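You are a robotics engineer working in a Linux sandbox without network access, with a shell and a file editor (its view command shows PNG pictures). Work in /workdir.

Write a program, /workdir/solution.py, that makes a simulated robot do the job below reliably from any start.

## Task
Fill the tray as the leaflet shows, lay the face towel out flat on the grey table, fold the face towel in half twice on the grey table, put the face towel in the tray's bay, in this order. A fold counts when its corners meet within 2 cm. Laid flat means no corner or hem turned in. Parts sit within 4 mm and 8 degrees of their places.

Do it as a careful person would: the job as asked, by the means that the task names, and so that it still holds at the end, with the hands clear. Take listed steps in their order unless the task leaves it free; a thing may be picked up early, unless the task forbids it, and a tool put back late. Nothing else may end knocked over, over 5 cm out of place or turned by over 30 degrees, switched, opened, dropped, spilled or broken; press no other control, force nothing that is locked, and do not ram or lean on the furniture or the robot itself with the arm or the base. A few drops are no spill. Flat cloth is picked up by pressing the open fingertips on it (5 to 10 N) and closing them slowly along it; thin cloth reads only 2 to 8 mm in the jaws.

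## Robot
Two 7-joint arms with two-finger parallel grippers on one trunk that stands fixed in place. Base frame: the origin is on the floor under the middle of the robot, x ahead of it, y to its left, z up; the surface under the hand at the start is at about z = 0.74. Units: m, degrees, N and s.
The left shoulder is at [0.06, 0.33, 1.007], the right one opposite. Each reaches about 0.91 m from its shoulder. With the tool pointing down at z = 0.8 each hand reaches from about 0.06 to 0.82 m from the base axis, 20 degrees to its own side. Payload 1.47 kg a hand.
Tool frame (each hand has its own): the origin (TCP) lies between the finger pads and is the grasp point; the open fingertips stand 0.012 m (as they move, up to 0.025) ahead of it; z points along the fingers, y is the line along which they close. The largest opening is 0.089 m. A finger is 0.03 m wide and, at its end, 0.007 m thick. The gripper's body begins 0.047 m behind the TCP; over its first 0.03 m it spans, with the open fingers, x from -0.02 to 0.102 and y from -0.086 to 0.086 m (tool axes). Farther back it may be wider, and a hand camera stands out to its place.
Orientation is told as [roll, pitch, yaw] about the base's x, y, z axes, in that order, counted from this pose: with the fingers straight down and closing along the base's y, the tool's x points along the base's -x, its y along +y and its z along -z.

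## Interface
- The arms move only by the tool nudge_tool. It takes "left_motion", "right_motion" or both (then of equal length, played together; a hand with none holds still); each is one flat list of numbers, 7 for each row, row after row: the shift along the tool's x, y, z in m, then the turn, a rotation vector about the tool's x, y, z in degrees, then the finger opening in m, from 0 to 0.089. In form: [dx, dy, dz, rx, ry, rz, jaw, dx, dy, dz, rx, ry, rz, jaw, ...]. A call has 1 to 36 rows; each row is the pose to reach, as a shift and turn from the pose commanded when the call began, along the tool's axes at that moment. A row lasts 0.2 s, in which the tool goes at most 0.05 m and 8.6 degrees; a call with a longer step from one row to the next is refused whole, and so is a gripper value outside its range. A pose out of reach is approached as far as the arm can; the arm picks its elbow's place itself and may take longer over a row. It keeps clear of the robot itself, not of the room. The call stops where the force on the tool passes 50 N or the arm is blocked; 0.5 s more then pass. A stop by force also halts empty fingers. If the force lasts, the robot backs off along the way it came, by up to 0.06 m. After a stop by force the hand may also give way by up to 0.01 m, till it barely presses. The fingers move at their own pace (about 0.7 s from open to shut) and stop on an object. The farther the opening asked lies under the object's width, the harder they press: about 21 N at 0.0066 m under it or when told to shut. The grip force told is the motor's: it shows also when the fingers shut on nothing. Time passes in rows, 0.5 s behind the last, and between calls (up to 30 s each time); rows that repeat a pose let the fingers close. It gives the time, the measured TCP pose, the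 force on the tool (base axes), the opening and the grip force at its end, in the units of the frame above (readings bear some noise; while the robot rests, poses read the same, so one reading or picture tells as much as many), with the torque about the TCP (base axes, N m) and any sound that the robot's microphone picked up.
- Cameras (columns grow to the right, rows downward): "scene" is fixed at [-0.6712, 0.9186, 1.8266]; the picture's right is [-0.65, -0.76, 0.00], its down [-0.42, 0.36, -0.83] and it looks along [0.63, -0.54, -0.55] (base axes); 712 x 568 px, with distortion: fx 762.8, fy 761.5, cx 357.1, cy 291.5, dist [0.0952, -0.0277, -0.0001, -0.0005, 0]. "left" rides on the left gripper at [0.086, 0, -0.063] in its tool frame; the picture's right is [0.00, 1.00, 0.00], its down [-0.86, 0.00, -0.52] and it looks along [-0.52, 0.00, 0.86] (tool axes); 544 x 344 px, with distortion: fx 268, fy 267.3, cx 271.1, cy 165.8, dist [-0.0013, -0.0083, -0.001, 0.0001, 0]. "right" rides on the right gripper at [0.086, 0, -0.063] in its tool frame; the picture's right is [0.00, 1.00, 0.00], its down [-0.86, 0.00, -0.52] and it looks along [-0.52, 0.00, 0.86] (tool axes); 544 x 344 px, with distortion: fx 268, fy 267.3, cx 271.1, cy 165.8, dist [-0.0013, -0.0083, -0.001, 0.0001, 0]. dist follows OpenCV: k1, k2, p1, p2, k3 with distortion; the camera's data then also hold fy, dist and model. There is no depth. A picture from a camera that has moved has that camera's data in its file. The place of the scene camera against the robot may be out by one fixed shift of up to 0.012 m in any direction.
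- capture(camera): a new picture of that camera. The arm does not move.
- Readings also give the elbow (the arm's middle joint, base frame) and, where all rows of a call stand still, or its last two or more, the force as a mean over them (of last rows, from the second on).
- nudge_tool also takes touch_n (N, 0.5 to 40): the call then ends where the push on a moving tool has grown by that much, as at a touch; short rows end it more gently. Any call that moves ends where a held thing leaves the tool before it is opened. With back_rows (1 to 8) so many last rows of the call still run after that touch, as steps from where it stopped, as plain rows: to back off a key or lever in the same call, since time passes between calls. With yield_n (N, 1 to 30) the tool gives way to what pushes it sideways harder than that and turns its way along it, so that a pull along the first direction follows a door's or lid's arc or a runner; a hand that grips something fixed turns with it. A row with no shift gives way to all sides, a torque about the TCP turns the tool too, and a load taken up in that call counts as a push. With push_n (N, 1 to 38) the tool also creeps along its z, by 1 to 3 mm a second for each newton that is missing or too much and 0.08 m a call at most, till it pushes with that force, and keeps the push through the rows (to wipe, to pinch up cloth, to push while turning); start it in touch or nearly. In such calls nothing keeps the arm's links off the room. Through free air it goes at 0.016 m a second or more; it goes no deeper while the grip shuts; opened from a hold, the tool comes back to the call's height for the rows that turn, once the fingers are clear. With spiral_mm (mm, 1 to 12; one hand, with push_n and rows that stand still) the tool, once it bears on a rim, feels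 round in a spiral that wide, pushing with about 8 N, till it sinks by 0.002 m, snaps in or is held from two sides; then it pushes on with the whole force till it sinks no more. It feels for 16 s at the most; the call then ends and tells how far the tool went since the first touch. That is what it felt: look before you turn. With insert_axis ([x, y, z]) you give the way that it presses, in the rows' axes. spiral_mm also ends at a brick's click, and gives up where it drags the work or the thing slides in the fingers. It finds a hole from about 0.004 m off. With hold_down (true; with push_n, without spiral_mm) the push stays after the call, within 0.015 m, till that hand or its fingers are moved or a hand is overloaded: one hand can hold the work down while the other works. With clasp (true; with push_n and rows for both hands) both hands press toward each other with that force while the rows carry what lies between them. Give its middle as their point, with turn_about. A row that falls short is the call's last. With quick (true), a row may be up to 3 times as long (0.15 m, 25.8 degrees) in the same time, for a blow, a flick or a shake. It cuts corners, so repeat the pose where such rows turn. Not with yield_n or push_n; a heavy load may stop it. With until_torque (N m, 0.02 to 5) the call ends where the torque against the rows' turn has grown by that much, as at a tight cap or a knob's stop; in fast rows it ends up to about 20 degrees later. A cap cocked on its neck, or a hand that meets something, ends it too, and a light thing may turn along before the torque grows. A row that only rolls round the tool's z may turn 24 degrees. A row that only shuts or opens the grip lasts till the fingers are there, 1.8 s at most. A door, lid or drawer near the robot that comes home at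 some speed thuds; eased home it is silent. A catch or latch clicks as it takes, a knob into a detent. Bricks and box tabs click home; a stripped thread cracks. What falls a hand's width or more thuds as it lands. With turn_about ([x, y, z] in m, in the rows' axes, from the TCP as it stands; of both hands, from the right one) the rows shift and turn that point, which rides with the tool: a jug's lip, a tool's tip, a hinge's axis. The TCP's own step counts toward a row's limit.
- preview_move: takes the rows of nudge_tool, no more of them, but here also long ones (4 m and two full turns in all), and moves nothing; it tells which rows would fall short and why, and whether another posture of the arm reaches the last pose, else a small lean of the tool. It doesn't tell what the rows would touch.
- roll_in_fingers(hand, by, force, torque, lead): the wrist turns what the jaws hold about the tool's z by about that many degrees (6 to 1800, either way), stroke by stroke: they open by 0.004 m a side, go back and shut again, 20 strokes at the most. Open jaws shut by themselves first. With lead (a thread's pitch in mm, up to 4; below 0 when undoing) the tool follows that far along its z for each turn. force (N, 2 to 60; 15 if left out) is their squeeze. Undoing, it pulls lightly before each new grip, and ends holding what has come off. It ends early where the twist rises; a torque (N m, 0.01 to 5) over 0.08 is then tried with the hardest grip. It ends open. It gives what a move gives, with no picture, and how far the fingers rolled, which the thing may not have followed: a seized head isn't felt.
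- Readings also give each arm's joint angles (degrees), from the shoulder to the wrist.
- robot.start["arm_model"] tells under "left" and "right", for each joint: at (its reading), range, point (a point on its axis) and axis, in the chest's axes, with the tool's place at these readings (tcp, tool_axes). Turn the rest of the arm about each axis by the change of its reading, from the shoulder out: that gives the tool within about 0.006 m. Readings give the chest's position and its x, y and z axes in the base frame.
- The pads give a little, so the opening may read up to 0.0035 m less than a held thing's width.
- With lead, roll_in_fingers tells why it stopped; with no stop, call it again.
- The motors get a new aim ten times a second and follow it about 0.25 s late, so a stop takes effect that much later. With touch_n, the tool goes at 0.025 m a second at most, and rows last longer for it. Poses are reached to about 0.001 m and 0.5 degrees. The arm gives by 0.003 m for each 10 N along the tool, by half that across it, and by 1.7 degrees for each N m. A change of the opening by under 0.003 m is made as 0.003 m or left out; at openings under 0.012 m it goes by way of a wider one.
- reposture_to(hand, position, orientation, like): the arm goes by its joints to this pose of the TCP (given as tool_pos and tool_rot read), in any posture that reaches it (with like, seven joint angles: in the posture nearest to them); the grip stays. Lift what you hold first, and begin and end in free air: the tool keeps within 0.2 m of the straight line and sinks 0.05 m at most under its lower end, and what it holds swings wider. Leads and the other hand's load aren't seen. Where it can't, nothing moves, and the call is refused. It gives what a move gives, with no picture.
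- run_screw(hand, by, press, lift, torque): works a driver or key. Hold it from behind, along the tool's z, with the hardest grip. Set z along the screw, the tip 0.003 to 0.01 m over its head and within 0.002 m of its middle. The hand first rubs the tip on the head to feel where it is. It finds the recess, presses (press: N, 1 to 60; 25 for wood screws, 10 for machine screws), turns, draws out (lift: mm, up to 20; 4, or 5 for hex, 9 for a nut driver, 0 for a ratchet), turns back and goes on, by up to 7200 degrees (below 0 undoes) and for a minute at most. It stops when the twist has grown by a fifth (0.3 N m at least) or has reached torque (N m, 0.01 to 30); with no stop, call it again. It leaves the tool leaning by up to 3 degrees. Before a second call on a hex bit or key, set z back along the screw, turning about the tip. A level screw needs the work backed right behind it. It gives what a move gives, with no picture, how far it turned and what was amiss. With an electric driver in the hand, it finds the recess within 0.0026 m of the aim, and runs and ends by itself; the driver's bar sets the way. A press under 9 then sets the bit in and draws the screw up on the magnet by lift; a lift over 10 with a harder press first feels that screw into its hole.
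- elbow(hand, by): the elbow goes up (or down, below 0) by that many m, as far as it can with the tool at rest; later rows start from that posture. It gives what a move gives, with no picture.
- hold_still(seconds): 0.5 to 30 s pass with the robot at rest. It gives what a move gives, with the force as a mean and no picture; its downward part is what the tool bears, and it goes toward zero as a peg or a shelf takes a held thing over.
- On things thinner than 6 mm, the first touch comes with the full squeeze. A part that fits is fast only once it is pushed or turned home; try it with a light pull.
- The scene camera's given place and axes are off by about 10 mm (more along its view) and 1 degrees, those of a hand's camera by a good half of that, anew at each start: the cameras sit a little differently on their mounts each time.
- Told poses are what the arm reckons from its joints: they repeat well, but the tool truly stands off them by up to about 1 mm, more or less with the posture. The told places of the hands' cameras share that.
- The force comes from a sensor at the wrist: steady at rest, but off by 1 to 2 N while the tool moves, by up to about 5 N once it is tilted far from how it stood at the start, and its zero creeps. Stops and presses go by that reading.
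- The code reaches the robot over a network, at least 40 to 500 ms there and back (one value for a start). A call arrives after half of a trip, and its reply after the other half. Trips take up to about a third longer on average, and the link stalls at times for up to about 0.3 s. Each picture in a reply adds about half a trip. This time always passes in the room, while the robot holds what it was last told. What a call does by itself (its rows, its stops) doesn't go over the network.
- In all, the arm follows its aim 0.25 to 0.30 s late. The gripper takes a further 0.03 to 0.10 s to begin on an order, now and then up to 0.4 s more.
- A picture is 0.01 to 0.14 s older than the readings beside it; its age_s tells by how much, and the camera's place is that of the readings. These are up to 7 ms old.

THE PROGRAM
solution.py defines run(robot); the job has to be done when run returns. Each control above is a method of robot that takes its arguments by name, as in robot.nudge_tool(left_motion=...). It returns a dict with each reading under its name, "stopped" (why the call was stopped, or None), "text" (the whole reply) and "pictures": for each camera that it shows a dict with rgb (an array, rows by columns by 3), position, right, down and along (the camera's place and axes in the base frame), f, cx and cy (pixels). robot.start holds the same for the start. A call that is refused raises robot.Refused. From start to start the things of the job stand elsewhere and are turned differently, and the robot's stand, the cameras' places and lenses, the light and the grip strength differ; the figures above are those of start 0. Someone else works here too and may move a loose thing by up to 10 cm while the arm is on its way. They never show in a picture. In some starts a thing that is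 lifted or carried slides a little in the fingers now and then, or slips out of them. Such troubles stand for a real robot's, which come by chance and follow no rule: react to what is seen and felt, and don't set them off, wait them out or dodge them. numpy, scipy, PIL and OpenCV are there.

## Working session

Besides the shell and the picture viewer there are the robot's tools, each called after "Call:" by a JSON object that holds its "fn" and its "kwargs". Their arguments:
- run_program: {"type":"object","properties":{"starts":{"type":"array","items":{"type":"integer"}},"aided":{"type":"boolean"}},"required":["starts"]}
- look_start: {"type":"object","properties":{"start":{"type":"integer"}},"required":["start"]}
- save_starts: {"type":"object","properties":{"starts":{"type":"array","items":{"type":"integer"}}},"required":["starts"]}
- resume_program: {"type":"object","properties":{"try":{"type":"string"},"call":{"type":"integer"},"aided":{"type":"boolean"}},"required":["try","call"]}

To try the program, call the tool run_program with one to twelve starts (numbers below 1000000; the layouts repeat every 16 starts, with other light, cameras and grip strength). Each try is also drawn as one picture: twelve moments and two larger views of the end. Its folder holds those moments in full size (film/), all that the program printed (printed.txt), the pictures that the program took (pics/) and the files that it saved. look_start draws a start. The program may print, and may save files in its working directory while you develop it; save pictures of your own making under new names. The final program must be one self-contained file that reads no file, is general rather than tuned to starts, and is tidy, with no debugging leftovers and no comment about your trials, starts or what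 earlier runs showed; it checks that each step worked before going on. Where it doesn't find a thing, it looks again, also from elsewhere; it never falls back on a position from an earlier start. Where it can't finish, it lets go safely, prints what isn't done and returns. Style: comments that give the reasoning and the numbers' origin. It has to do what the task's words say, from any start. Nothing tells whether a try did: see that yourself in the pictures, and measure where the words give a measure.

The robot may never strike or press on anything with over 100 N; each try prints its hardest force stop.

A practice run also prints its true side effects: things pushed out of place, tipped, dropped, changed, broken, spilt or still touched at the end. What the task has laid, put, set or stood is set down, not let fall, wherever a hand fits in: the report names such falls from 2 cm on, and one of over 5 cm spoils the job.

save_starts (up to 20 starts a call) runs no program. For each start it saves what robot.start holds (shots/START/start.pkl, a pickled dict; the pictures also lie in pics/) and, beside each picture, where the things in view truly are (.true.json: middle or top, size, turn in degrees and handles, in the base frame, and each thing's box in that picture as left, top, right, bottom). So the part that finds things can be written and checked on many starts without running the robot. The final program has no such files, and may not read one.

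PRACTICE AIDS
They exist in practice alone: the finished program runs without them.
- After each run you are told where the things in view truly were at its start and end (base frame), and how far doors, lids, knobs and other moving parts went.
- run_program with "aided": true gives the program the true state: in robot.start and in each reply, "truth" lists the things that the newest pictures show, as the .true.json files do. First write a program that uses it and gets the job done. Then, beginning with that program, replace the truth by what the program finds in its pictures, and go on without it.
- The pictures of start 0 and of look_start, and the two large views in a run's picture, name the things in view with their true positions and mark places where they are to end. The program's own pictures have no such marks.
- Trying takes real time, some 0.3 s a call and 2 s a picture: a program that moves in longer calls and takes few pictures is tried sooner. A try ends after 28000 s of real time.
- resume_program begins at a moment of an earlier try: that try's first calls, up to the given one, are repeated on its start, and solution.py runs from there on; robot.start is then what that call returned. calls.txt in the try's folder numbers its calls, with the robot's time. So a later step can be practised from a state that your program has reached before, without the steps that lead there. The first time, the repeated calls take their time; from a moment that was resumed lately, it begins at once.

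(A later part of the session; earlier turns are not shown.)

View /workdir/tmp/m.png

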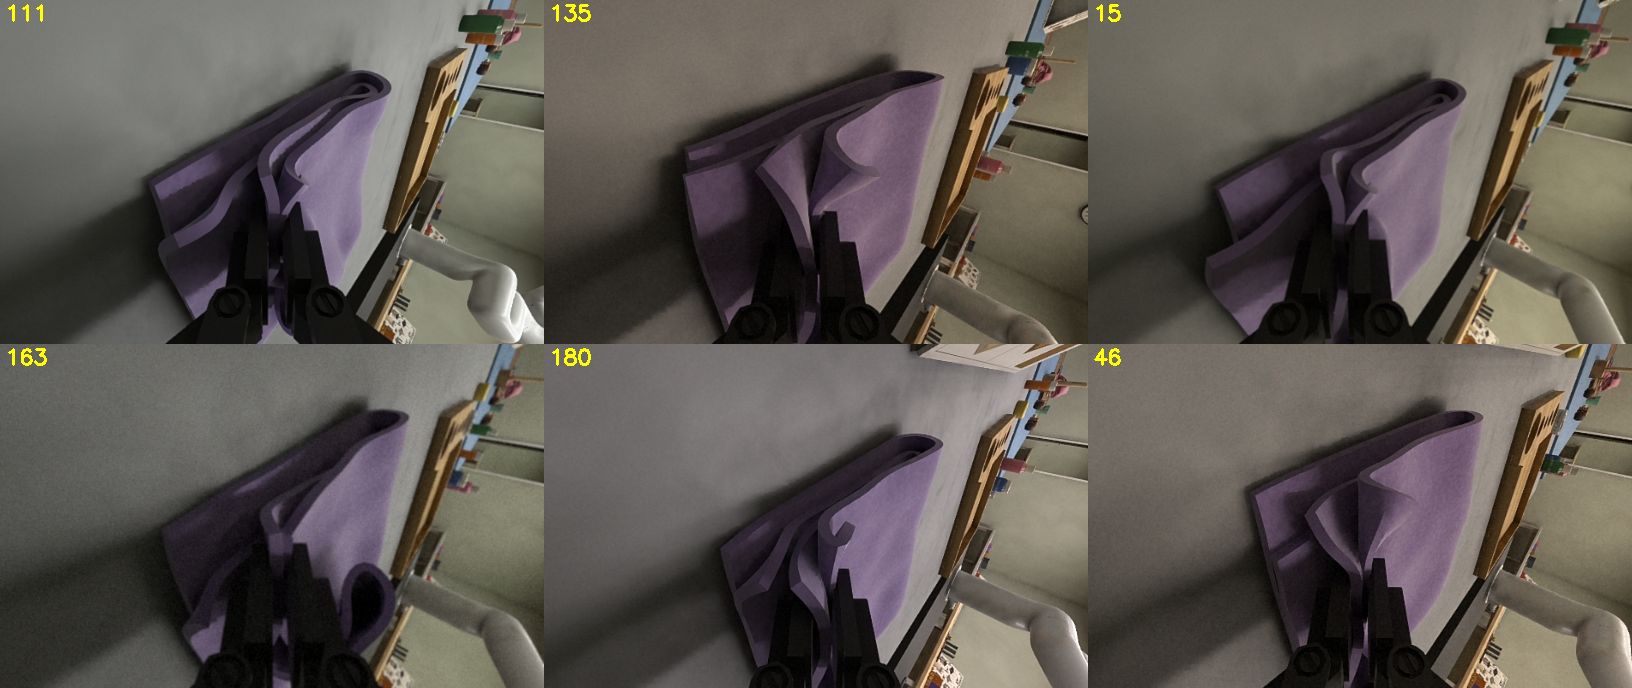

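```bash
cd /workdir; wc -l src/* dev/*.py; cat src/00* src/10_geometry.py src/20_view.py src/30_robot.py
```

```text
   185 src/10_geometry.py
   121 src/20_view.py
   131 src/30_robot.py
   229 src/40_things.py
   119 src/45_cloth.py
   236 src/50_room.py
   201 src/60_fill.py
   236 src/70_towel.py
   142 src/80_fold.py
   158 dev/base.py
    25 dev/col.py
    23 dev/crop.py
    28 dev/e1.py
    24 dev/e10.py
     5 dev/e11.py
    26 dev/e12.py
    27 dev/e2.py
    32 dev/e3.py
    29 dev/e4.py
    29 dev/e5.py
    12 dev/e6.py
    30 dev/e7.py
    26 dev/e8.py
    17 dev/e9.py
     5 dev/f1.py
    54 dev/fit_dims.py
     7 dev/g1.py
    13 dev/g2.py
    19 dev/g3.py
    89 dev/hooks.py
    25 dev/layouts.py
     9 dev/lib.py
     5 dev/looks.py
    15 dev/mont.py
    23 dev/ov.py
    29 dev/st1.py
     3 dev/t.py
    16 dev/view.py
  2403 total
from collections import namedtuple
from functools import cached_property

import cv2
import numpy as np
from scipy import ndimage
from scipy.optimize import least_squares
from scipy.spatial.transform import Rotation

# ---------------------------------------------------------------------------------------
# Geometry. Metres and degrees in the robot's base frame unless said otherwise.
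# ---------------------------------------------------------------------------------------

TABLE = 0.74                                  # height of the table top, from the job's data
UP = np.array([0.0, 0.0, 1.0])
HANDS = ("left", "right")
OTHER = {"left": "right", "right": "left"}
SHOULDER = {"left": np.array([0.06, 0.33, 1.007]), "right": np.array([0.06, -0.33, 1.007])}
FINGERS_DOWN = np.diag([-1.0, 1.0, -1.0])     # the tool's axes at roll = pitch = yaw = 0
OPEN = 0.089
CAMERA_AT = np.array([0.086, 0.0, -0.063])    # a hand's camera in its tool frame
CAMERA_PITCH = 31.3                           # its view against the fingers: asin(0.52)

# A hand's pose, told by the point midway between the fingertips: they touch things first.
Pose = namedtuple("Pose", "tip axes jaw")


class Unfinished(Exception):
    """A step cannot be done; the text says why."""


def best_of(options):
    """The option whose first entry, its score, is the highest."""
    return max(options, key=lambda option: option[0])


def unit(v):
    return np.asarray(v, float) / max(np.linalg.norm(v), 1e-12)


def level(v):
    """The horizontal part of a vector."""
    return np.array([v[0], v[1], 0.0])


def at_height(p, z):
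    return np.array([p[0], p[1], z])


def span(v):
    """Horizontal length."""
    return float(np.hypot(v[0], v[1]))


def heading(degrees):
    return np.array([np.cos(np.radians(degrees)), np.sin(np.radians(degrees)), 0.0])


def bearing(v):
    return float(np.degrees(np.arctan2(v[1], v[0])))


def wrap(degrees):
    return (degrees + 180.0) % 360.0 - 180.0


def turn(vector):
    """Rotation matrix of a rotation vector in degrees."""
    return Rotation.from_rotvec(vector, degrees=True).as_matrix()


def leaned(axes, by, toward):
    """The same tool axes with the fingers swung from straight down toward a bearing."""
    return turn(np.cross(heading(toward), UP) * by) @ axes


def facing(yaw, lean=0.0, toward=0.0):
    """Tool axes with the camera looking along the bearing yaw and the jaws closing across it."""
    return leaned(turn(UP * yaw) @ FINGERS_DOWN, lean, toward)


def yaw_and_swing(axes):
    """Splits tool axes into a yaw about the vertical and the swing (rotation vector) after it."""
    pivot = np.cross(-UP, axes[:, 2])
    swing = unit(pivot) * np.degrees(np.arctan2(np.linalg.norm(pivot), -axes[2, 2]))
    return bearing(turn(-swing) @ -axes[:, 0]), swing


def tip_lead(jaw):
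    """How far the fingertips stand ahead of the TCP. They swing on 55 mm links, which gives
    the stated 12 mm when open and 25 mm at most."""
    return np.sqrt(0.055 ** 2 - (jaw / 2 - 0.0086) ** 2) - 0.030


def tcp_of(pose):
    return pose.tip - pose.axes[:, 2] * tip_lead(pose.jaw)


def opened(pose, jaw):
    """The pose after the jaws alone have moved: the TCP stays, the fingertips swing."""
    return Pose(tcp_of(pose) + pose.axes[:, 2] * tip_lead(jaw), pose.axes, jaw)


def raised(pose, by):
    return pose._replace(tip=pose.tip + UP * by)


def at_least(pose, z):
    return raised(pose, max(0.0, z - pose.tip[2]))


def stretch_of(hand, pose):
    """From the shoulder to the wrist joint, which by the arm model lies 0.247 behind the TCP
    and 0.076 off the tool's axis."""
    along = pose.axes[:, 2]
    v = tcp_of(pose) - 0.247 * along - SHOULDER[hand]
    axial = v @ along
    return np.hypot(axial, np.linalg.norm(v - axial * along) - 0.076)


def in_reach(hand, pose):
    """The elbow allows a stretch of 0.12 to 0.649; near both ends the arm moves badly."""
    return 0.17 < stretch_of(hand, pose) < 0.632


def wrist_twist(hand, pose):
    """The yaw against the arm's own bearing, 0 to 360: the last joint ends near 0 and 360."""
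    return (yaw_and_swing(pose.axes)[0] - bearing(pose.tip - SHOULDER[hand])) % 360.0


def twist_ok(hand, pose, margin=25.0):
    return margin < wrist_twist(hand, pose) < 360.0 - margin


def reaching(hand, tip, axes, jaw):
    """The pose asked for, leaned from or toward the shoulder just as far as the reach needs."""
    tip = np.asarray(tip, float)
    way = -1 if stretch_of(hand, Pose(tip, axes, jaw)) < 0.4 else 1
    for lean in range(0, 66):
        pose = Pose(tip, leaned(axes, way * lean, bearing(tip - SHOULDER[hand])), jaw)
        if in_reach(hand, pose):
            break
    return pose


def drawn_in(hand, pose):
    """A pose on the way somewhere, shifted level toward the shoulder as far as the reach needs."""
    for _ in range(30):
        if stretch_of(hand, pose) < 0.632:
            break
        pose = pose._replace(tip=pose.tip + 0.005 * unit(level(SHOULDER[hand] - pose.tip)))
    return pose


def looking(hand, target, distance, yaw):
    """The pose that shows a target to a hand's camera from straight above, or else swung round
    the target toward or away from the shoulder as far as an easy reach needs."""
    target = np.asarray(target, float)
    axes = facing(yaw, CAMERA_PITCH, yaw + 180.0)
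    offset = UP * distance + axes @ (UP * tip_lead(OPEN) - CAMERA_AT)
    for by in sorted(range(-40, 61, 2), key=abs):
        swing = leaned(np.eye(3), by, bearing(target - SHOULDER[hand]))
        pose = Pose(target + swing @ offset, swing @ axes, OPEN)
        if 0.27 < stretch_of(hand, pose) < 0.62:
            break
    return pose


def hand_balls(pose):
    """Centres and radii of balls that cover a gripper, as the other hand's camera shows it:
    x, y in the tool's axes, distance behind the fingertips, radius."""
    pad, link = pose.jaw / 2 + 0.006, 0.05 + 0.3 * pose.jaw
    paired = [(x, pad, back, 0.007) for x in (-0.008, 0.008) for back in (0.007, 0.02, 0.033)]
    paired += [(0, pad + 0.002, 0.047, 0.013), (0, (pad + link) / 2, 0.062, 0.011),
               (0, link, 0.078, 0.011), (0, 0.028, 0.089, 0.028), (0, 0.02, 0.13, 0.036)]
    single = [(0, 0, 0.089, 0.028), (0, 0, 0.18, 0.046), (0, 0, 0.24, 0.06),     # palm, wrist
              (-0.04, 0, 0.12, 0.025), (0.06, 0, 0.125, 0.012), (0.095, 0, 0.097, 0.023)]
    balls = np.vstack([paired, np.array(paired) * [1, -1, 1, 1], single])
    return pose.tip + (balls[:, :3] * [1, 1, -1]) @ pose.axes.T, balls[:, 3]


def hands_gap(one, other):
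    (centres, radii), (others, their_radii) = hand_balls(one), hand_balls(other)
    return float((np.linalg.norm(centres[:, None] - others, axis=2) - radii[:, None] - their_radii).min())


# ---------------------------------------------------------------------------------------
# Pictures
# ---------------------------------------------------------------------------------------

# A tint is (ln red/green, ln blue/green) against the grey of the table, which takes out both
# shade and the camera's colour cast. Each stuff has a range of hues (the tint's angle, in
# degrees) and of strengths (its length), set round the tint that it shows in the pictures.
STUFF = {
    "wood": ((-74, -54), (0.25, 0.85)),       # (0.22, -0.45)
    "towel": ((42, 85), (0.17, 0.80)),        # (0.18, 0.35)
    "yellow": ((-92, -75), (0.50, 2.00)),     # (0.13, -0.76)
    "pink": ((-12, 28), (0.30, 1.20)),        # (0.52, 0.08)
    "orange": ((-64, -30), (0.72, 2.50)),     # (0.61, -0.77)
    "green": ((-160, -110), (0.35, 1.50)),    # (-0.48, -0.53)
    "blue": ((110, 150), (0.28, 1.20)),       # (-0.30, 0.35)
    "grey": ((-180, 180), (0.00, 0.13)),
}


def sample(image, pixels):
    """The image between its pixels; NaN outside it."""
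    flat = np.asarray(pixels, np.float32).reshape(-1, 2)
    values = ndimage.map_coordinates(image, flat.T[::-1], np.float32, order=1, cval=np.nan)
    return values.reshape(np.shape(pixels)[:-1])


class View:
    """One picture of a hand's camera. mount is that camera's error on its mount (a shift and
    a rotation vector in its own axes); it is shared, so older views gain from a calibration."""

    def __init__(self, picture, mount, pose):
        self.mount, self.pose = mount, pose
        self.told_place = np.asarray(picture["position"], float)
        told = np.column_stack([picture[k] for k in ("right", "down", "along")])
        self.told_axes = Rotation.from_matrix(told).as_matrix()
        self.focal = np.array([picture["f"], picture.get("fy", picture["f"])])
        self.centre = np.array([picture["cx"], picture["cy"]])
        self.dist = np.asarray(picture.get("dist", np.zeros(5)), float)

        # Exposure and cast change with each picture. The table is the commonest near-grey
        # in it; no cast is stronger than 0.16, and the 2 levels added calm the darkest pixels.
        rgb = np.asarray(picture["rgb"], np.float32) + 2.0
        few = rgb[::4, ::4].reshape(-1, 3)
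        cast = np.log(few[:, ::2] / few[:, 1:2]) - [0.02, -0.06]
        greys = few[(np.abs(cast).max(1) < 0.16) & (few[:, 1] > 50)]
        self.rgb = rgb / (np.median(greys, 0) if len(greys) > 200 else np.float32(120.0))
        smooth = cv2.GaussianBlur(self.rgb, (0, 0), 0.8)
        self.light, self.white = smooth.mean(2), smooth.min(2)
        self.warmth = smooth[..., 0] - smooth[..., 2]
        red, blue = (np.log(smooth[..., k] / smooth[..., 1]) for k in (0, 2))
        self.hue, self.strength = np.degrees(np.arctan2(blue, red)), np.hypot(red, blue)

        # The hand's own fingers: black, and reaching in from the picture's lower edge.
        dark = (self.light < 0.42) & (self.strength < 0.22)
        dark[:len(dark) // 2] = False
        parts = ndimage.label(ndimage.binary_opening(dark, iterations=2))[0]
        fingers = np.isin(parts, parts[-3]) & (parts > 0)
        self.hidden = ndimage.binary_dilation(ndimage.binary_fill_holes(fingers), iterations=4)

    def masked(self, image):
        return np.where(self.hidden, np.float32(np.nan), image.astype(np.float32))

    def shows(self, stuff):
        """1 where the picture has that stuff's colour, 0 where not, NaN behind the fingers."""
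        (low, high), (weak, strong) = STUFF[stuff]
        return self.masked((self.hue >= low) & (self.hue <= high) & (self.light > 0.12)
                           & (self.strength >= weak) & (self.strength <= strong))

    def frame(self, mount=None):
        mount = self.mount if mount is None else mount
        return self.told_place + self.told_axes @ mount[:3], self.told_axes @ turn(mount[3:])

    @property
    def place(self):
        return self.frame()[0]

    def project(self, points, mount=None):
        """Pixels of points (any shape, last axis xyz)."""
        place, axes = self.frame(mount)
        local = (np.asarray(points) - place) @ axes
        depth = np.maximum(local[..., 2], 1e-3)
        x, y = local[..., 0] / depth, local[..., 1] / depth
        k1, k2, p1, p2, k3 = self.dist
        r2 = np.minimum(x * x + y * y, 2.0)   # the lens model only holds inside the picture
        radial = 1 + r2 * (k1 + r2 * (k2 + r2 * k3))
        bent = [x * radial + 2 * p1 * x * y + p2 * (r2 + 2 * x * x),
                y * radial + 2 * p2 * x * y + p1 * (r2 + 2 * y * y)]
        return np.stack(bent, -1) * self.focal + self.centre

    def on_plane(self, pixels, z):
        """Where the rays of pixels meet the level plane at height z."""
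        pixels = np.asarray(pixels, float)
        ideal = cv2.undistortPoints(((pixels - self.centre) / self.focal).reshape(-1, 1, 2),
                                    np.eye(3), self.dist).reshape(-1, 2)
        place, axes = self.frame()
        rays = np.column_stack([ideal, np.ones(len(ideal))]) @ axes.T
        reach = (z - place[2]) / np.minimum(rays[:, 2], -1e-3)
        return (place + rays * reach[:, None]).reshape(pixels.shape[:-1] + (3,))

    def at(self, image, points):
        """The image's values where points appear in it."""
        return sample(image, self.project(points))

    def edges(self, image, points, outward, reach, least):
        """Looks up to reach pixels to both sides of a model's level edge for the steepest
        outward fall of the image, if it is at least that much a pixel. Gives which points
        have one, its pixel, and the edge's normal in the picture."""
        here = self.project(points)
        along = self.project(points + 1e-4 * np.cross(UP, outward)) - here
        normal = along[:, ::-1] * [1, -1] / np.linalg.norm(along, axis=1, keepdims=True)
        normal *= np.sign(np.sum(normal * (self.project(points + 1e-4 * outward) - here), 1))[:, None]
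        offsets = np.arange(-reach - 1, reach + 1.1, 0.5)
        profile = sample(self.masked(image), here[:, None] + normal[:, None] * offsets[:, None])
        fall = np.nan_to_num(profile[:, :-2] - profile[:, 2:])
        best = 1 + np.argmax(fall[:, 1:-1] * np.exp(-(offsets[2:-2] / reach) ** 2), 1)
        before, peak, after = (fall[np.arange(len(best)), best + k] for k in (-1, 0, 1))
        nudge = np.clip((after - before) / np.maximum(4 * peak - 2 * before - 2 * after, 1e-6), -1, 1)
        found = (peak > least) & np.isfinite(profile[:, np.abs(offsets) <= 4]).all(1)
        return found, here + normal * (offsets[best + 1] + 0.5 * nudge)[:, None], normal

# ---------------------------------------------------------------------------------------
# Moving
# ---------------------------------------------------------------------------------------

class Arms:
    """Moves the hands through absolute poses and keeps the newest readings."""

    def __init__(self, robot):
        self.robot = robot
        self.now = robot.start
        self.jaw = {hand: min(OPEN, self.now[hand + "_width"]) for hand in HANDS}
        self.shut = {hand: False for hand in HANDS}   # squeezing, whatever the poses' jaw says
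        self.mount = {hand: np.zeros(6) for hand in HANDS}

    def call(self, control, **arguments):
        reply = getattr(self.robot, control)(**arguments)
        if "left_tool_pos" in reply:
            self.now = reply
        return reply

    def width(self, hand):
        return self.now[hand + "_width"]

    def force(self, hand):
        return np.array(self.now.get(hand + "_mean force", self.now[hand + "_ft_force"]))

    def pose(self, hand):
        """The measured pose, with the opening last asked for."""
        turned = Rotation.from_euler("xyz", self.now[hand + "_tool_rot"], degrees=True)
        axes = turned.as_matrix() @ FINGERS_DOWN
        tip = self.now[hand + "_tool_pos"] + axes[:, 2] * tip_lead(self.jaw[hand])
        return Pose(tip, axes, self.jaw[hand])

    def look(self, hand):
        picture = self.call("capture", camera=hand)["pictures"][hand]
        return View(picture, self.mount[hand], self.pose(hand))

    def play(self, rows, **options):
        """Sends rows (hand: poses) as they are, as shifts and turns from the present pose."""
        for hand, poses in rows.items():
            here = self.pose(hand)
            flat = []
            for pose in poses:
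                flat += list(here.axes.T @ (tcp_of(pose) - tcp_of(here)))
                flat += list(Rotation.from_matrix(here.axes.T @ pose.axes).as_rotvec(degrees=True))
                flat.append(0.0 if self.shut[hand] else min(max(pose.jaw, 0.0), OPEN))
            options[hand + "_motion"] = [float(v) for v in flat]
        reply = self.call("nudge_tool", **options)
        for hand, poses in rows.items():
            self.jaw[hand] = poses[-1].jaw
        return reply

    def legs(self, hand, ways):
        """Each leg to the ways as (start, end, start yaw, end yaw). The yaws are counted on,
        so that the hand turns the way round that its last joint allows."""
        start = self.pose(hand)
        joint = self.now[hand + "_joint angles"][6] * (1 if hand == "left" else -1)
        rough = bearing(start.tip - SHOULDER[hand]) + 180.0 + joint
        yaw = rough + wrap(yaw_and_swing(start.axes)[0] - rough)
        for end in ways:
            goal = bearing(end.tip - SHOULDER[hand]) + wrist_twist(hand, end)
            if abs(wrap(goal - yaw)) < 20.0:
                goal = yaw + wrap(goal - yaw)
            yield start, end, yaw, goal
            start, yaw = end, goal

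    def rows(self, ways, step=0.04, twist=8.0):
        """Rows that take the hands together through their ways (hand: pose or list of poses)
        by at most step metres and twist degrees each."""
        ways = {hand: [w] if isinstance(w, Pose) else w for hand, w in ways.items()}
        rows = {hand: [] for hand in ways}
        for together in zip(*[self.legs(hand, w) for hand, w in ways.items()]):
            count = 1
            for start, end, yaw, goal in together:
                swing = np.linalg.norm(yaw_and_swing(end.axes)[1] - yaw_and_swing(start.axes)[1])
                angle = abs(goal - yaw) + swing
                length = max(np.linalg.norm(end.tip - start.tip),
                             np.linalg.norm(tcp_of(end) - tcp_of(start)))
                count = max(count, int(np.ceil(max(length / step, angle / twist) - 1e-6)))
            for hand, (start, end, yaw, goal) in zip(ways, together):
                first, last = yaw_and_swing(start.axes)[1], yaw_and_swing(end.axes)[1]
                for f in np.arange(1, count + 1) / count:
                    axes = turn(first + f * (last - first)) @ facing(yaw + f * (goal - yaw))
                    rows[hand].append(Pose(start.tip + f * (end.tip - start.tip), axes,
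                                           start.jaw + f * (end.jaw - start.jaw)))
        return rows

    def go(self, ways, step=0.04, twist=8.0, **options):
        """Moves the hands through their ways. Tells whether they got there unstopped."""
        rows = self.rows(ways, step, twist)
        total = len(next(iter(rows.values())))
        for part in np.array_split(np.arange(total), -(-total // 36)):   # 36 rows fit a call
            reply = self.play({hand: [r[i] for i in part] for hand, r in rows.items()}, **options)
            if reply["stopped"] or not all(self.near(h, r[part[-1]]) for h, r in rows.items()):
                return False
        return True

    def grip(self, hand, width):
        """Shuts the jaws on something about that wide. Tells whether they hold it."""
        self.shut[hand] = True
        self.play({hand: [opened(self.pose(hand), width)]})
        return self.holds(hand, width)

    def holds(self, hand, width):
        return -0.005 < self.width(hand) - width < 0.003   # the pads give by up to 3.5 mm

    def release(self, hand, jaw):
        self.shut[hand] = False
        self.play({hand: [opened(self.pose(hand), jaw)]})

    def wound(self, hand):
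        """Whether the upper arm has swung over backward. The first joint's range then ends
        just where the arm points ahead."""
        return abs(self.now[hand + "_joint angles"][0]) > 115

    def unwind(self, hand, pose):
        """Goes to a pose by the joints, into the plain posture: elbow up, nothing twisted."""
        angles = Rotation.from_matrix(pose.axes @ FINGERS_DOWN).as_euler("xyz", degrees=True)
        try:
            self.call("reposture_to", hand=hand, position=[float(v) for v in tcp_of(pose)],
                      orientation=[float(v) for v in angles],
                      like=[0.0, 20.0, 0.0, 110.0, 0.0, 80.0, 0.0])
        except self.robot.Refused:
            pass

    def near(self, hand, pose, within=0.012, degrees=3.0):
        here = self.pose(hand)
        angle = np.degrees(Rotation.from_matrix(here.axes.T @ pose.axes).magnitude())
        return np.linalg.norm(here.tip - pose.tip) < within and angle < degrees

cat: 'src/00*': No such file or directory
```

```bash
cd /workdir; cat src/45_cloth.py src/50_room.py
```

```text
# ---------------------------------------------------------------------------------------
# Seeing the towel
# ---------------------------------------------------------------------------------------

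SIDE, LAYER = 0.297, 0.006                    # the spread towel's side; the thickness of a layer

# A point of the outline that stands out. inward halves its angle; corner, 0 to 1, tells how
# much it looks like one of the towel's own corners and not like the end of a fold.
Vertex = namedtuple("Vertex", "point inward corner")


def fit_line(points):
    """A point of the best line through points, and its direction from the first to the last."""
    middle = points.mean(0)
    way = np.linalg.svd(points - middle, full_matrices=False)[2][0]
    return middle, way * np.sign(way @ (points[-1] - points[0]))


def meeting(one, other):
    """Where two level lines cross."""
    (a, u), (b, v) = one, other
    slant = np.cross(u, v)[2]
    return a + u * np.cross(b - a, v)[2] / (slant if abs(slant) > 1e-3 else 1e-3)


class Cloth:
    """The towel in views that differ by a shift of the camera. outline runs round it
    anticlockwise in 1 mm steps, or is None where they don't show it."""

    def __init__(self, views, around):
        self.views, self.outline, pitch = views, None, 0.001
        grid = plan_grid(around[:2] - 0.33, around[:2] + 0.33, pitch, TABLE + LAYER / 2)
        # How purple a pixel is: 0 on the table, 1 on the towel. Half-way is the towel's edge.
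        self.purple = [v.masked(np.clip(v.strength * np.cos(np.radians(v.hue - 63)) / 0.39, 0, 1)
                                * (np.abs(v.hue - 63) < 40)) for v in views]
        plans = [v.at(image, grid) for v, image in zip(views, self.purple)]
        plan = np.nan_to_num(np.fmin.reduce(plans))   # any view that sees past it rules it out
        solid = ndimage.binary_opening(ndimage.gaussian_filter(plan, 0.8) > 0.5)
        rims = cv2.findContours(np.uint8(solid), cv2.RETR_EXTERNAL, cv2.CHAIN_APPROX_NONE)[0]
        rim = max(rims, key=cv2.contourArea, default=None)
        if rim is None or cv2.contourArea(rim) * pitch ** 2 < 0.1 * SIDE ** 2:
            return
        self.share = cv2.contourArea(rim) * pitch ** 2 / SIDE ** 2
        points = ndimage.gaussian_filter1d(grid[rim[:, 0, 1], rim[:, 0, 0]], 1.0, axis=0, mode="wrap")
        if np.cross(points, np.roll(points, -1, 0))[:, 2].sum() < 0:
            points = points[::-1]
        run = np.r_[0, np.cumsum(np.linalg.norm(np.diff(points, axis=0), axis=1))]
        self.outline = np.column_stack([np.interp(np.arange(0, run[-1], pitch), run, c) for c in points.T])
        self.middle = (self.outline.min(0) + self.outline.max(0)) / 2
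        # The weave, freed from shading, for matching the views.
        self.weave = []
        for view in views:
            light = np.log(view.rgb.sum(2))
            fine = cv2.GaussianBlur(light, (0, 0), 0.7) - cv2.GaussianBlur(light, (0, 0), 3.0)
            self.weave.append(view.masked(fine / np.sqrt(cv2.GaussianBlur(fine ** 2, (0, 0), 3.0) + 1e-6)))

    def lift(self, point):
        """The point of the cloth that the view most nearly overhead shows at a place of the
        plan: along that ray, where a 16 mm patch of weave and outline agrees in all views."""
        seeing = [k for k, v in enumerate(self.views) if np.isfinite(v.at(self.purple[k], point))]
        first = min(seeing or [0], key=lambda k: span(self.views[k].place - point))
        eye, heights = self.views[first].place, TABLE + np.arange(-0.004, 0.08, 0.001)
        patch = point + plan_grid((-0.008, -0.008), (0.0081, 0.0081), 0.001, 0.0).reshape(-1, 3)
        rays = eye + (patch - eye) * ((heights - eye[2]) / (point[2] - eye[2]))[:, None, None]
        weave, purple = (np.array([v.at(image, rays) for v, image in zip(self.views, images)])
                         for images in (self.weave, self.purple))
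        misses = np.nan_to_num(((weave - weave[first]) * purple[first]) ** 2, nan=1.5)
        misses += np.nan_to_num(10 * (purple - purple[first]) ** 2)
        return rays[np.argmin(misses.sum((0, 2)))].mean(0)

    def stretch(self, first, last):
        return self.outline[np.arange(first, last) % len(self.outline)]

    @cached_property
    def vertices(self):
        """Where the outline turns by 30 degrees or more within 20 mm to each side."""
        before, after = (np.roll(self.outline, k, 0) - self.outline for k in (20, -20))
        bend = np.degrees(np.arctan2(np.cross(after, before)[:, 2], -np.sum(before * after, 1)))
        found = []
        for k in np.flatnonzero((bend > 30) & (bend == ndimage.maximum_filter1d(bend, 41, mode="wrap"))):
            sides = self.stretch(k - 36, k - 5), self.stretch(k + 6, k + 37)
            lines = [fit_line(side) for side in sides]
            angle = np.degrees(np.arccos(np.clip(-lines[0][1] @ lines[1][1], -1, 1)))
            crooked = max(np.abs(np.cross(s - a, u)[:, 2]).max() for s, (a, u) in zip(sides, lines))
            blunt = span(meeting(*lines) - self.outline[k])
            inward = unit(lines[1][1] - lines[0][1])
            near, far = (self.lift(self.outline[k] + inward * d) for d in (0.012, 0.028))
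            # A corner is square, sharp, straight-sided and one layer high.
            odd = [(angle - 90) / 20, max(blunt - 0.002, 0) / 0.005, crooked / 0.004,
                   max(near[2] - TABLE - LAYER - 0.002, 0) / 0.003, max(far[2] - TABLE - LAYER, 0) / 0.016]
            found.append(Vertex(near - inward * 0.012, inward, float(np.exp(-np.sum(np.square(odd)) / 2))))
            self.notes = getattr(self, 'notes', []) + [(angle, blunt * 1e3, crooked * 1e3, (near[2] - TABLE) * 1e3, (far[2] - TABLE) * 1e3)]  #DEV
        return found

    def quadrangle(self):
        """The corners of the four lines that the outline follows, anticlockwise from the near
        right one, and how far the outline strays from those lines."""
        box = cv2.boxPoints(cv2.minAreaRect(np.float32(self.outline[:, :2])))
        ends = sorted(np.argmin(np.linalg.norm(self.outline[:, :2] - b, axis=1)) for b in box)
        ends.append(ends[0] + len(self.outline))
        if np.diff(ends).min() < 40:
            return None, 1.0
        sides = [self.stretch(a, b) for a, b in zip(ends, ends[1:])]
        lines = [fit_line(side[8:-8]) for side in sides]
        corners = np.array([meeting(lines[k - 1], lines[k]) for k in range(4)])
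        stray = max(np.abs(np.cross(s - a, u)[:, 2]).max() for s, (a, u) in zip(sides, lines))
        stray = max(stray, *(span(c - s[0]) for c, s in zip(corners, sides)))
        return np.roll(corners, -np.argmin(corners[:, 0] + corners[:, 1]), 0), stray

    def flat(self):
        """The corners if it lies spread out, else None. Cloth does not stretch, so a fold or a
        ridge shows as a short side or a dent, and a turned-in corner is blunt or thick."""
        corners, stray = self.quadrangle()
        if corners is None or sum(v.corner > 0.65 for v in self.vertices) < 4:
            return None
        sides = np.linalg.norm(corners - np.roll(corners, 1, 0), axis=1)
        log('  quad', rnd(sides), 'stray %.4f share %.3f' % (stray, self.share))  #DEV
        return corners if stray < 0.0055 and sides.min() > SIDE - 0.008 else None

# ---------------------------------------------------------------------------------------
# What stands where, and moving among it
# ---------------------------------------------------------------------------------------

OVER_ALL = TABLE + 0.115                      # 24 mm over the tallest part in its pocket


class Room:
    """Keeps the places of the things on the table up to date and the hands clear of them."""

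    def __init__(self, arms):
        self.arms = arms
        self.tray = self.leaflet = self.edge = None
        self.feet = {}                        # standing part: the middle of its underside
        self.seated = set()                   # parts that are in their places

    def surface(self, point):
        """The point under this one at which a part would come to rest."""
        u, v, _ = self.tray.local(point)
        if abs(u) > TRAY_HALF[0] or abs(v) > TRAY_HALF[1]:
            return at_height(point, TABLE)
        sunk = u < BLOCK_U or any(np.hypot(u - POCKET_U, v - p.pocket) < p.radius / 2 for p in PARTS)
        return at_height(point, TABLE + (TRAY_FLOOR if sunk else BLOCK_TOP))

    def gap(self, centres, radii, but=()):
        """The least distance of balls from the things on the table, but for those named."""
        gaps = [np.full(len(radii), 1.0)]
        if self.tray and self.tray not in but:
            local = self.tray.local(centres)
            out = np.c_[np.abs(local[:, :2]) - TRAY_HALF, local[:, 2] - WALL_TOP]
            hollow = (np.abs(local[:, :2] - [BAY_U, 0.0]) - BAY_HALF).max(1)
            gaps.append(np.hypot(np.linalg.norm(np.maximum(out, 0), axis=1), np.minimum(hollow, 0)))
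        if self.leaflet:                      # taken as a solid wedge on its 0.193 deep base
            local = self.leaflet.local(centres)
            face = local @ unit([-LEAFLET[2], 0.0, LEAFLET[1]])
            out = np.c_[np.maximum(face, local[:, 0] - 0.193), np.abs(local[:, 1]) - LEAFLET[0],
                        local[:, 2] - LEAFLET[2]]
            gaps.append(np.linalg.norm(np.maximum(out, 0), axis=1) + np.minimum(out.max(1), 0))
        for part, foot in self.feet.items():
            if part not in but:
                off = centres - foot
                for radius, height in ((part.radius, part.body), (part.top, part.height)):
                    out = np.c_[np.hypot(off[:, 0], off[:, 1]) - radius, off[:, 2] - height]
                    gaps.append(np.linalg.norm(np.maximum(out, 0), axis=1))
        return float((np.min(gaps, 0) - radii).min())

    def route(self, hand, goal, height=OVER_ALL):
        """Up, across and down to a goal; round the leaflet on the robot's side if need be."""
        up, over = (at_least(p, height) for p in (self.arms.pose(hand), goal))
        across = self.arms.rows({hand: [up, over]})[hand]
        halfway = min(across, key=lambda p: np.linalg.norm(2 * p.tip - up.tip - over.tip))
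        routes = []
        for back in (0.0, 0.05, 0.1, 0.15, 0.2):
            way = [up, drawn_in(hand, halfway._replace(tip=halfway.tip - [back, 0, 0])), over]
            gap = min(self.gap(*hand_balls(p)) for p in self.arms.rows({hand: way})[hand])
            routes.append((min(gap, 0.02) - back / 100, way + [goal]))
            if gap >= 0.02:
                break
        return max(routes, key=lambda r: r[0])[1]

    def travel(self, goals):
        """Takes empty hands to poses. An arm that has wound itself up is set right by its
        joints, high up and near its shoulder, where the swing of that meets nothing."""
        self.arms.go({hand: self.route(hand, goal) for hand, goal in goals.items()}, 0.045)
        for hand, goal in goals.items():
            if not self.arms.near(hand, goal) and not self.arms.wound(hand):
                self.arms.go({hand: self.route(hand, goal)})
            if self.arms.wound(hand) or not self.arms.near(hand, goal):
                way = bearing(goal.tip - SHOULDER[hand])
                home = Pose(at_height(SHOULDER[hand], TABLE + 0.3) + heading(way) * 0.38,
                            facing(way + 180), self.arms.jaw[hand])
                log('UNWIND', hand, self.arms.now[hand + '_joint angles'])  #DEV
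                self.arms.go({hand: self.route(hand, home)}, 0.045)
                self.arms.unwind(hand, home)
                log('  unwound', hand, self.arms.now[hand + '_joint angles'])  #DEV
                if not self.arms.go({hand: self.route(hand, goal)}, 0.045):
                    raise Unfinished(f"the {hand} arm cannot get to {np.round(goal.tip, 2)}")

    def carry(self, hand, goal, load, radius):
        """Carries a part to above a goal, no higher than 22 mm over what lies on the way, so
        that it does not fall far if it slips. load: points of its axis, in the tool's axes."""
        def clear(pose):
            centres, radii = hand_balls(pose)
            centres = np.vstack([centres, pose.tip + load @ pose.axes.T])
            radii = np.r_[radii, np.full(len(load), radius)]
            return min(self.gap(centres, radii), np.min(centres[:, 2] - radii) - TABLE) > 0.022

        start = self.arms.pose(hand)
        halfway = self.route(hand, goal)[1]
        halfway = halfway._replace(tip=at_height(halfway.tip, goal.tip[2]))
        low = [start] + [drawn_in(hand, p) for p in self.arms.rows({hand: [halfway, goal]}, 0.025)[hand]]
        lifts = [next((h for h in np.arange(0.01, 0.125, 0.01) if clear(raised(p, h))), 0.12) for p in low]
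        return self.arms.go({hand: [raised(p, h) for p, h in
                                    zip(low, ndimage.maximum_filter1d(lifts, 3))]}, 0.03)

    def vantage(self, hand, target, distance, twist=0.0):
        """A looking pose, with the wrist turned by twist from the middle of its range."""
        target = at_height(target, TABLE)
        return looking(hand, target, distance, bearing(target - SHOULDER[hand]) + 180.0 + twist)

    def view(self, hand, target, distance, twist=0.0):
        self.travel({hand: self.vantage(hand, target, distance, twist)})
        return self.arms.look(hand)

    def parking(self, hand):
        """Out at its own side, high over the table."""
        return self.vantage(hand, [0.42, SHOULDER[hand][1] * (2.0 if hand == "left" else 1.5)], 0.40)

    def park(self, hand):
        self.travel({hand: self.parking(hand)})

    def depth(self, right, left):
        """The x up to which the table is free of the leaflet between two values of y."""
        if self.leaflet is None:
            return self.edge + 0.37
        foot = self.leaflet.world(leaflet_face(np.linspace(-1, 1, 22), 0.0))
        return min(foot[(foot[:, 1] > right) & (foot[:, 1] < left), 0], default=self.edge + 0.6)

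    def survey(self):
        """Finds the tray, calibrates both cameras on it, then finds the leaflet and the parts."""
        views = {hand: [] for hand in HANDS}
        # From 0.45 up, a picture covers 0.55 of the table's depth and 0.9 of its width.
        for x, y in ((0.68, 0.27), (0.44, 0.30), (0.55, 0.18), (0.55, 0.48)):
            self.travel({h: self.vantage(h, [x, y * np.sign(SHOULDER[h][1])], 0.45) for h in HANDS})
            for hand in HANDS:
                views[hand].append(self.arms.look(hand))
            self.tray = spot_tray(views["left"] + views["right"])
            if self.tray and len(views["left"]) > 1:
                break
        if self.tray is None:
            raise Unfinished("the tray was not found")
        wide = views["left"] + views["right"]
        for hand, rounds in (("left", ((0.30, -60), (0.28, 60), (0.22, 0))),
                             ("right", ((0.28, 75), (0.28, -75), (0.19, 0)))):
            self.park(OTHER[hand])
            views[hand] += self.calibrate(hand, views[hand], rounds)
        self.leaflet = spot_leaflet(wide, self.tray)
        self.edge = spot_table_edge(wide, self.tray)
        self.spot_parts(views["right"])
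        log('tray', rnd(self.tray), 'edge', self.edge, 'leaflet', self.leaflet and rnd(self.leaflet), {p.name: rnd(f) for p, f in self.feet.items()})  #DEV

    def calibrate(self, hand, earlier, rounds):
        """Turning the camera parts its sideways error from the tray's place, and changing its
        height parts its tilt from its shift. If the fit is poor, the tray was moved meanwhile."""
        for _ in range(3):
            views = [self.view(hand, self.tray.world([0.05, 0, 0]), distance, twist)
                     for distance, twist in rounds]
            self.arms.mount[hand][:] = 0.0
            self.tray = spot_tray(views[-2:]) or self.tray
            self.tray = fit_tray(self.tray, earlier + views, (25, 10, 6, 3, 3), True)[0]
            counts = [fit_tray(self.tray, [view], (3,))[1] for view in views]
            log('calibrated', hand, rnd(self.arms.mount[hand] * [1e3, 1e3, 1e3, 1, 1, 1], 1), rnd(self.tray, 4), counts)  #DEV
            if min(counts) > 90:              # of 280 edge points, a picture shows about 200
                return views
            earlier = []
        raise Unfinished(f"the {hand} camera could not be calibrated on the tray")

    def on_leaflet(self, view, point):
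        if self.leaflet is None:
            return False
        corners = self.leaflet.world(leaflet_face(np.array([-1, 1, 1, -1]), np.array([0, 0, 1, 1])))
        rim = np.vstack([np.linspace(corners[k - 1], corners[k], 8) for k in range(4)])
        return cv2.pointPolygonTest(np.float32(view.project(rim)),
                                    tuple(np.float32(view.project(point))), False) > 0

    def spot_parts(self, views, bases=(TABLE,)):
        """Brings the places of the loose standing parts up to date. A top counts where the
        part was before, or where some view shows the part's colour under it."""
        for part in [p for p in PARTS if p not in self.seated]:
            known, found = self.feet.get(part), []
            for view in views:
                middle = view.on_plane(view.centre, TABLE)[:2]
                wide = 1.1 * (view.place[2] - TABLE)
                for base in bases:
                    for foot in spot_tops(view, part, middle - wide, middle + wide, base):
                        foot, share = fit_top(view, part, self.surface(foot))
                        colour = max(body_colour(other, part, foot) for other in views)
                        same = known is not None and span(foot - known) < 0.004
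                        if share > 0.7 and (same or colour > 0.25) and self.may_lie(view, foot):
                            found.append((same + colour - np.linalg.norm(view.place - foot), foot))
            if found:
                self.feet[part] = max(found, key=lambda f: f[0])[1]

    def may_lie(self, view, point):
        """Whether a part seen there is real: not print on the leaflet, not on another table."""
        return (np.all(point[:2] > WORK_AREA[0]) and np.all(point[:2] < WORK_AREA[1])
                and not self.on_leaflet(view, point))

    def search(self, part, last=None):
        """Looks for a part round a place, then over all the table on the tray's side. A
        standing part is noted; of a fallen bottle, the middle and the cap's bearing are given."""
        last = self.feet.pop(part, last)
        places = [] if last is None else [(last, 0.3, 0), (last + [0.08, -0.05, 0], 0.33, 50)]
        places += [(self.tray.world([u, v, 0]), 0.4, twist) for u, v, twist in (
            (0.25, -0.2, 0), (-0.05, -0.25, 40), (0.1, -0.38, -40), (0.3, -0.05, 0), (0.0, 0.15, 0))]
        views = []
        for place, distance, twist in places:
            views = views[-2:] + [self.view("right", place, distance, twist)]
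            self.spot_parts(views, (TABLE, TABLE + BLOCK_TOP))
            lying = part in BOTTLES and part not in self.feet and spot_lying(views[-1], part, TABLE)
            if lying and self.may_lie(views[-1], lying[0]):
                # Seen aslant, a standing bottle looks the same, so look from straight above.
                views.append(self.view("right", lying[0], 0.22))
                self.spot_parts(views[-2:], (TABLE, TABLE + BLOCK_TOP))
                lying = spot_lying(views[-1], part, self.surface(lying[0])[2])
                if lying and part not in self.feet:
                    return lying[0], cap_bearing(views, part, *lying)
            if part in self.feet:
                return None
        raise Unfinished(f"the {part.name} was not found")

    def track_tray(self, view):
        """Refits the tray in a close view. Tells whether it still stands about where it did."""
        tray, count = fit_tray(self.tray, [view], (6, 3))
        log('track', count, rnd((np.array(tray) - self.tray) * [1e3, 1e3, 1], 2))  #DEV
        if count < 60:                        # less than two pockets' worth of edge points
            return False
        self.move_tray(tray)
        return True

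    def refind_tray(self, hand):
        for distance, twist in ((0.38, 0), (0.42, 50), (0.42, -50)):
            view = self.view(hand, self.tray.world([0.03, 0, 0]), distance, twist)
            rough = spot_tray([view])
            if rough:
                tray, count = fit_tray(rough, [view], (15, 6, 3))
                if count > 60:
                    return self.move_tray(tray)
        raise Unfinished("the tray was lost from sight")

    def move_tray(self, tray):
        for part in self.seated:
            self.feet[part] = tray.world(self.tray.local(self.feet[part]))
        self.tray = tray
```

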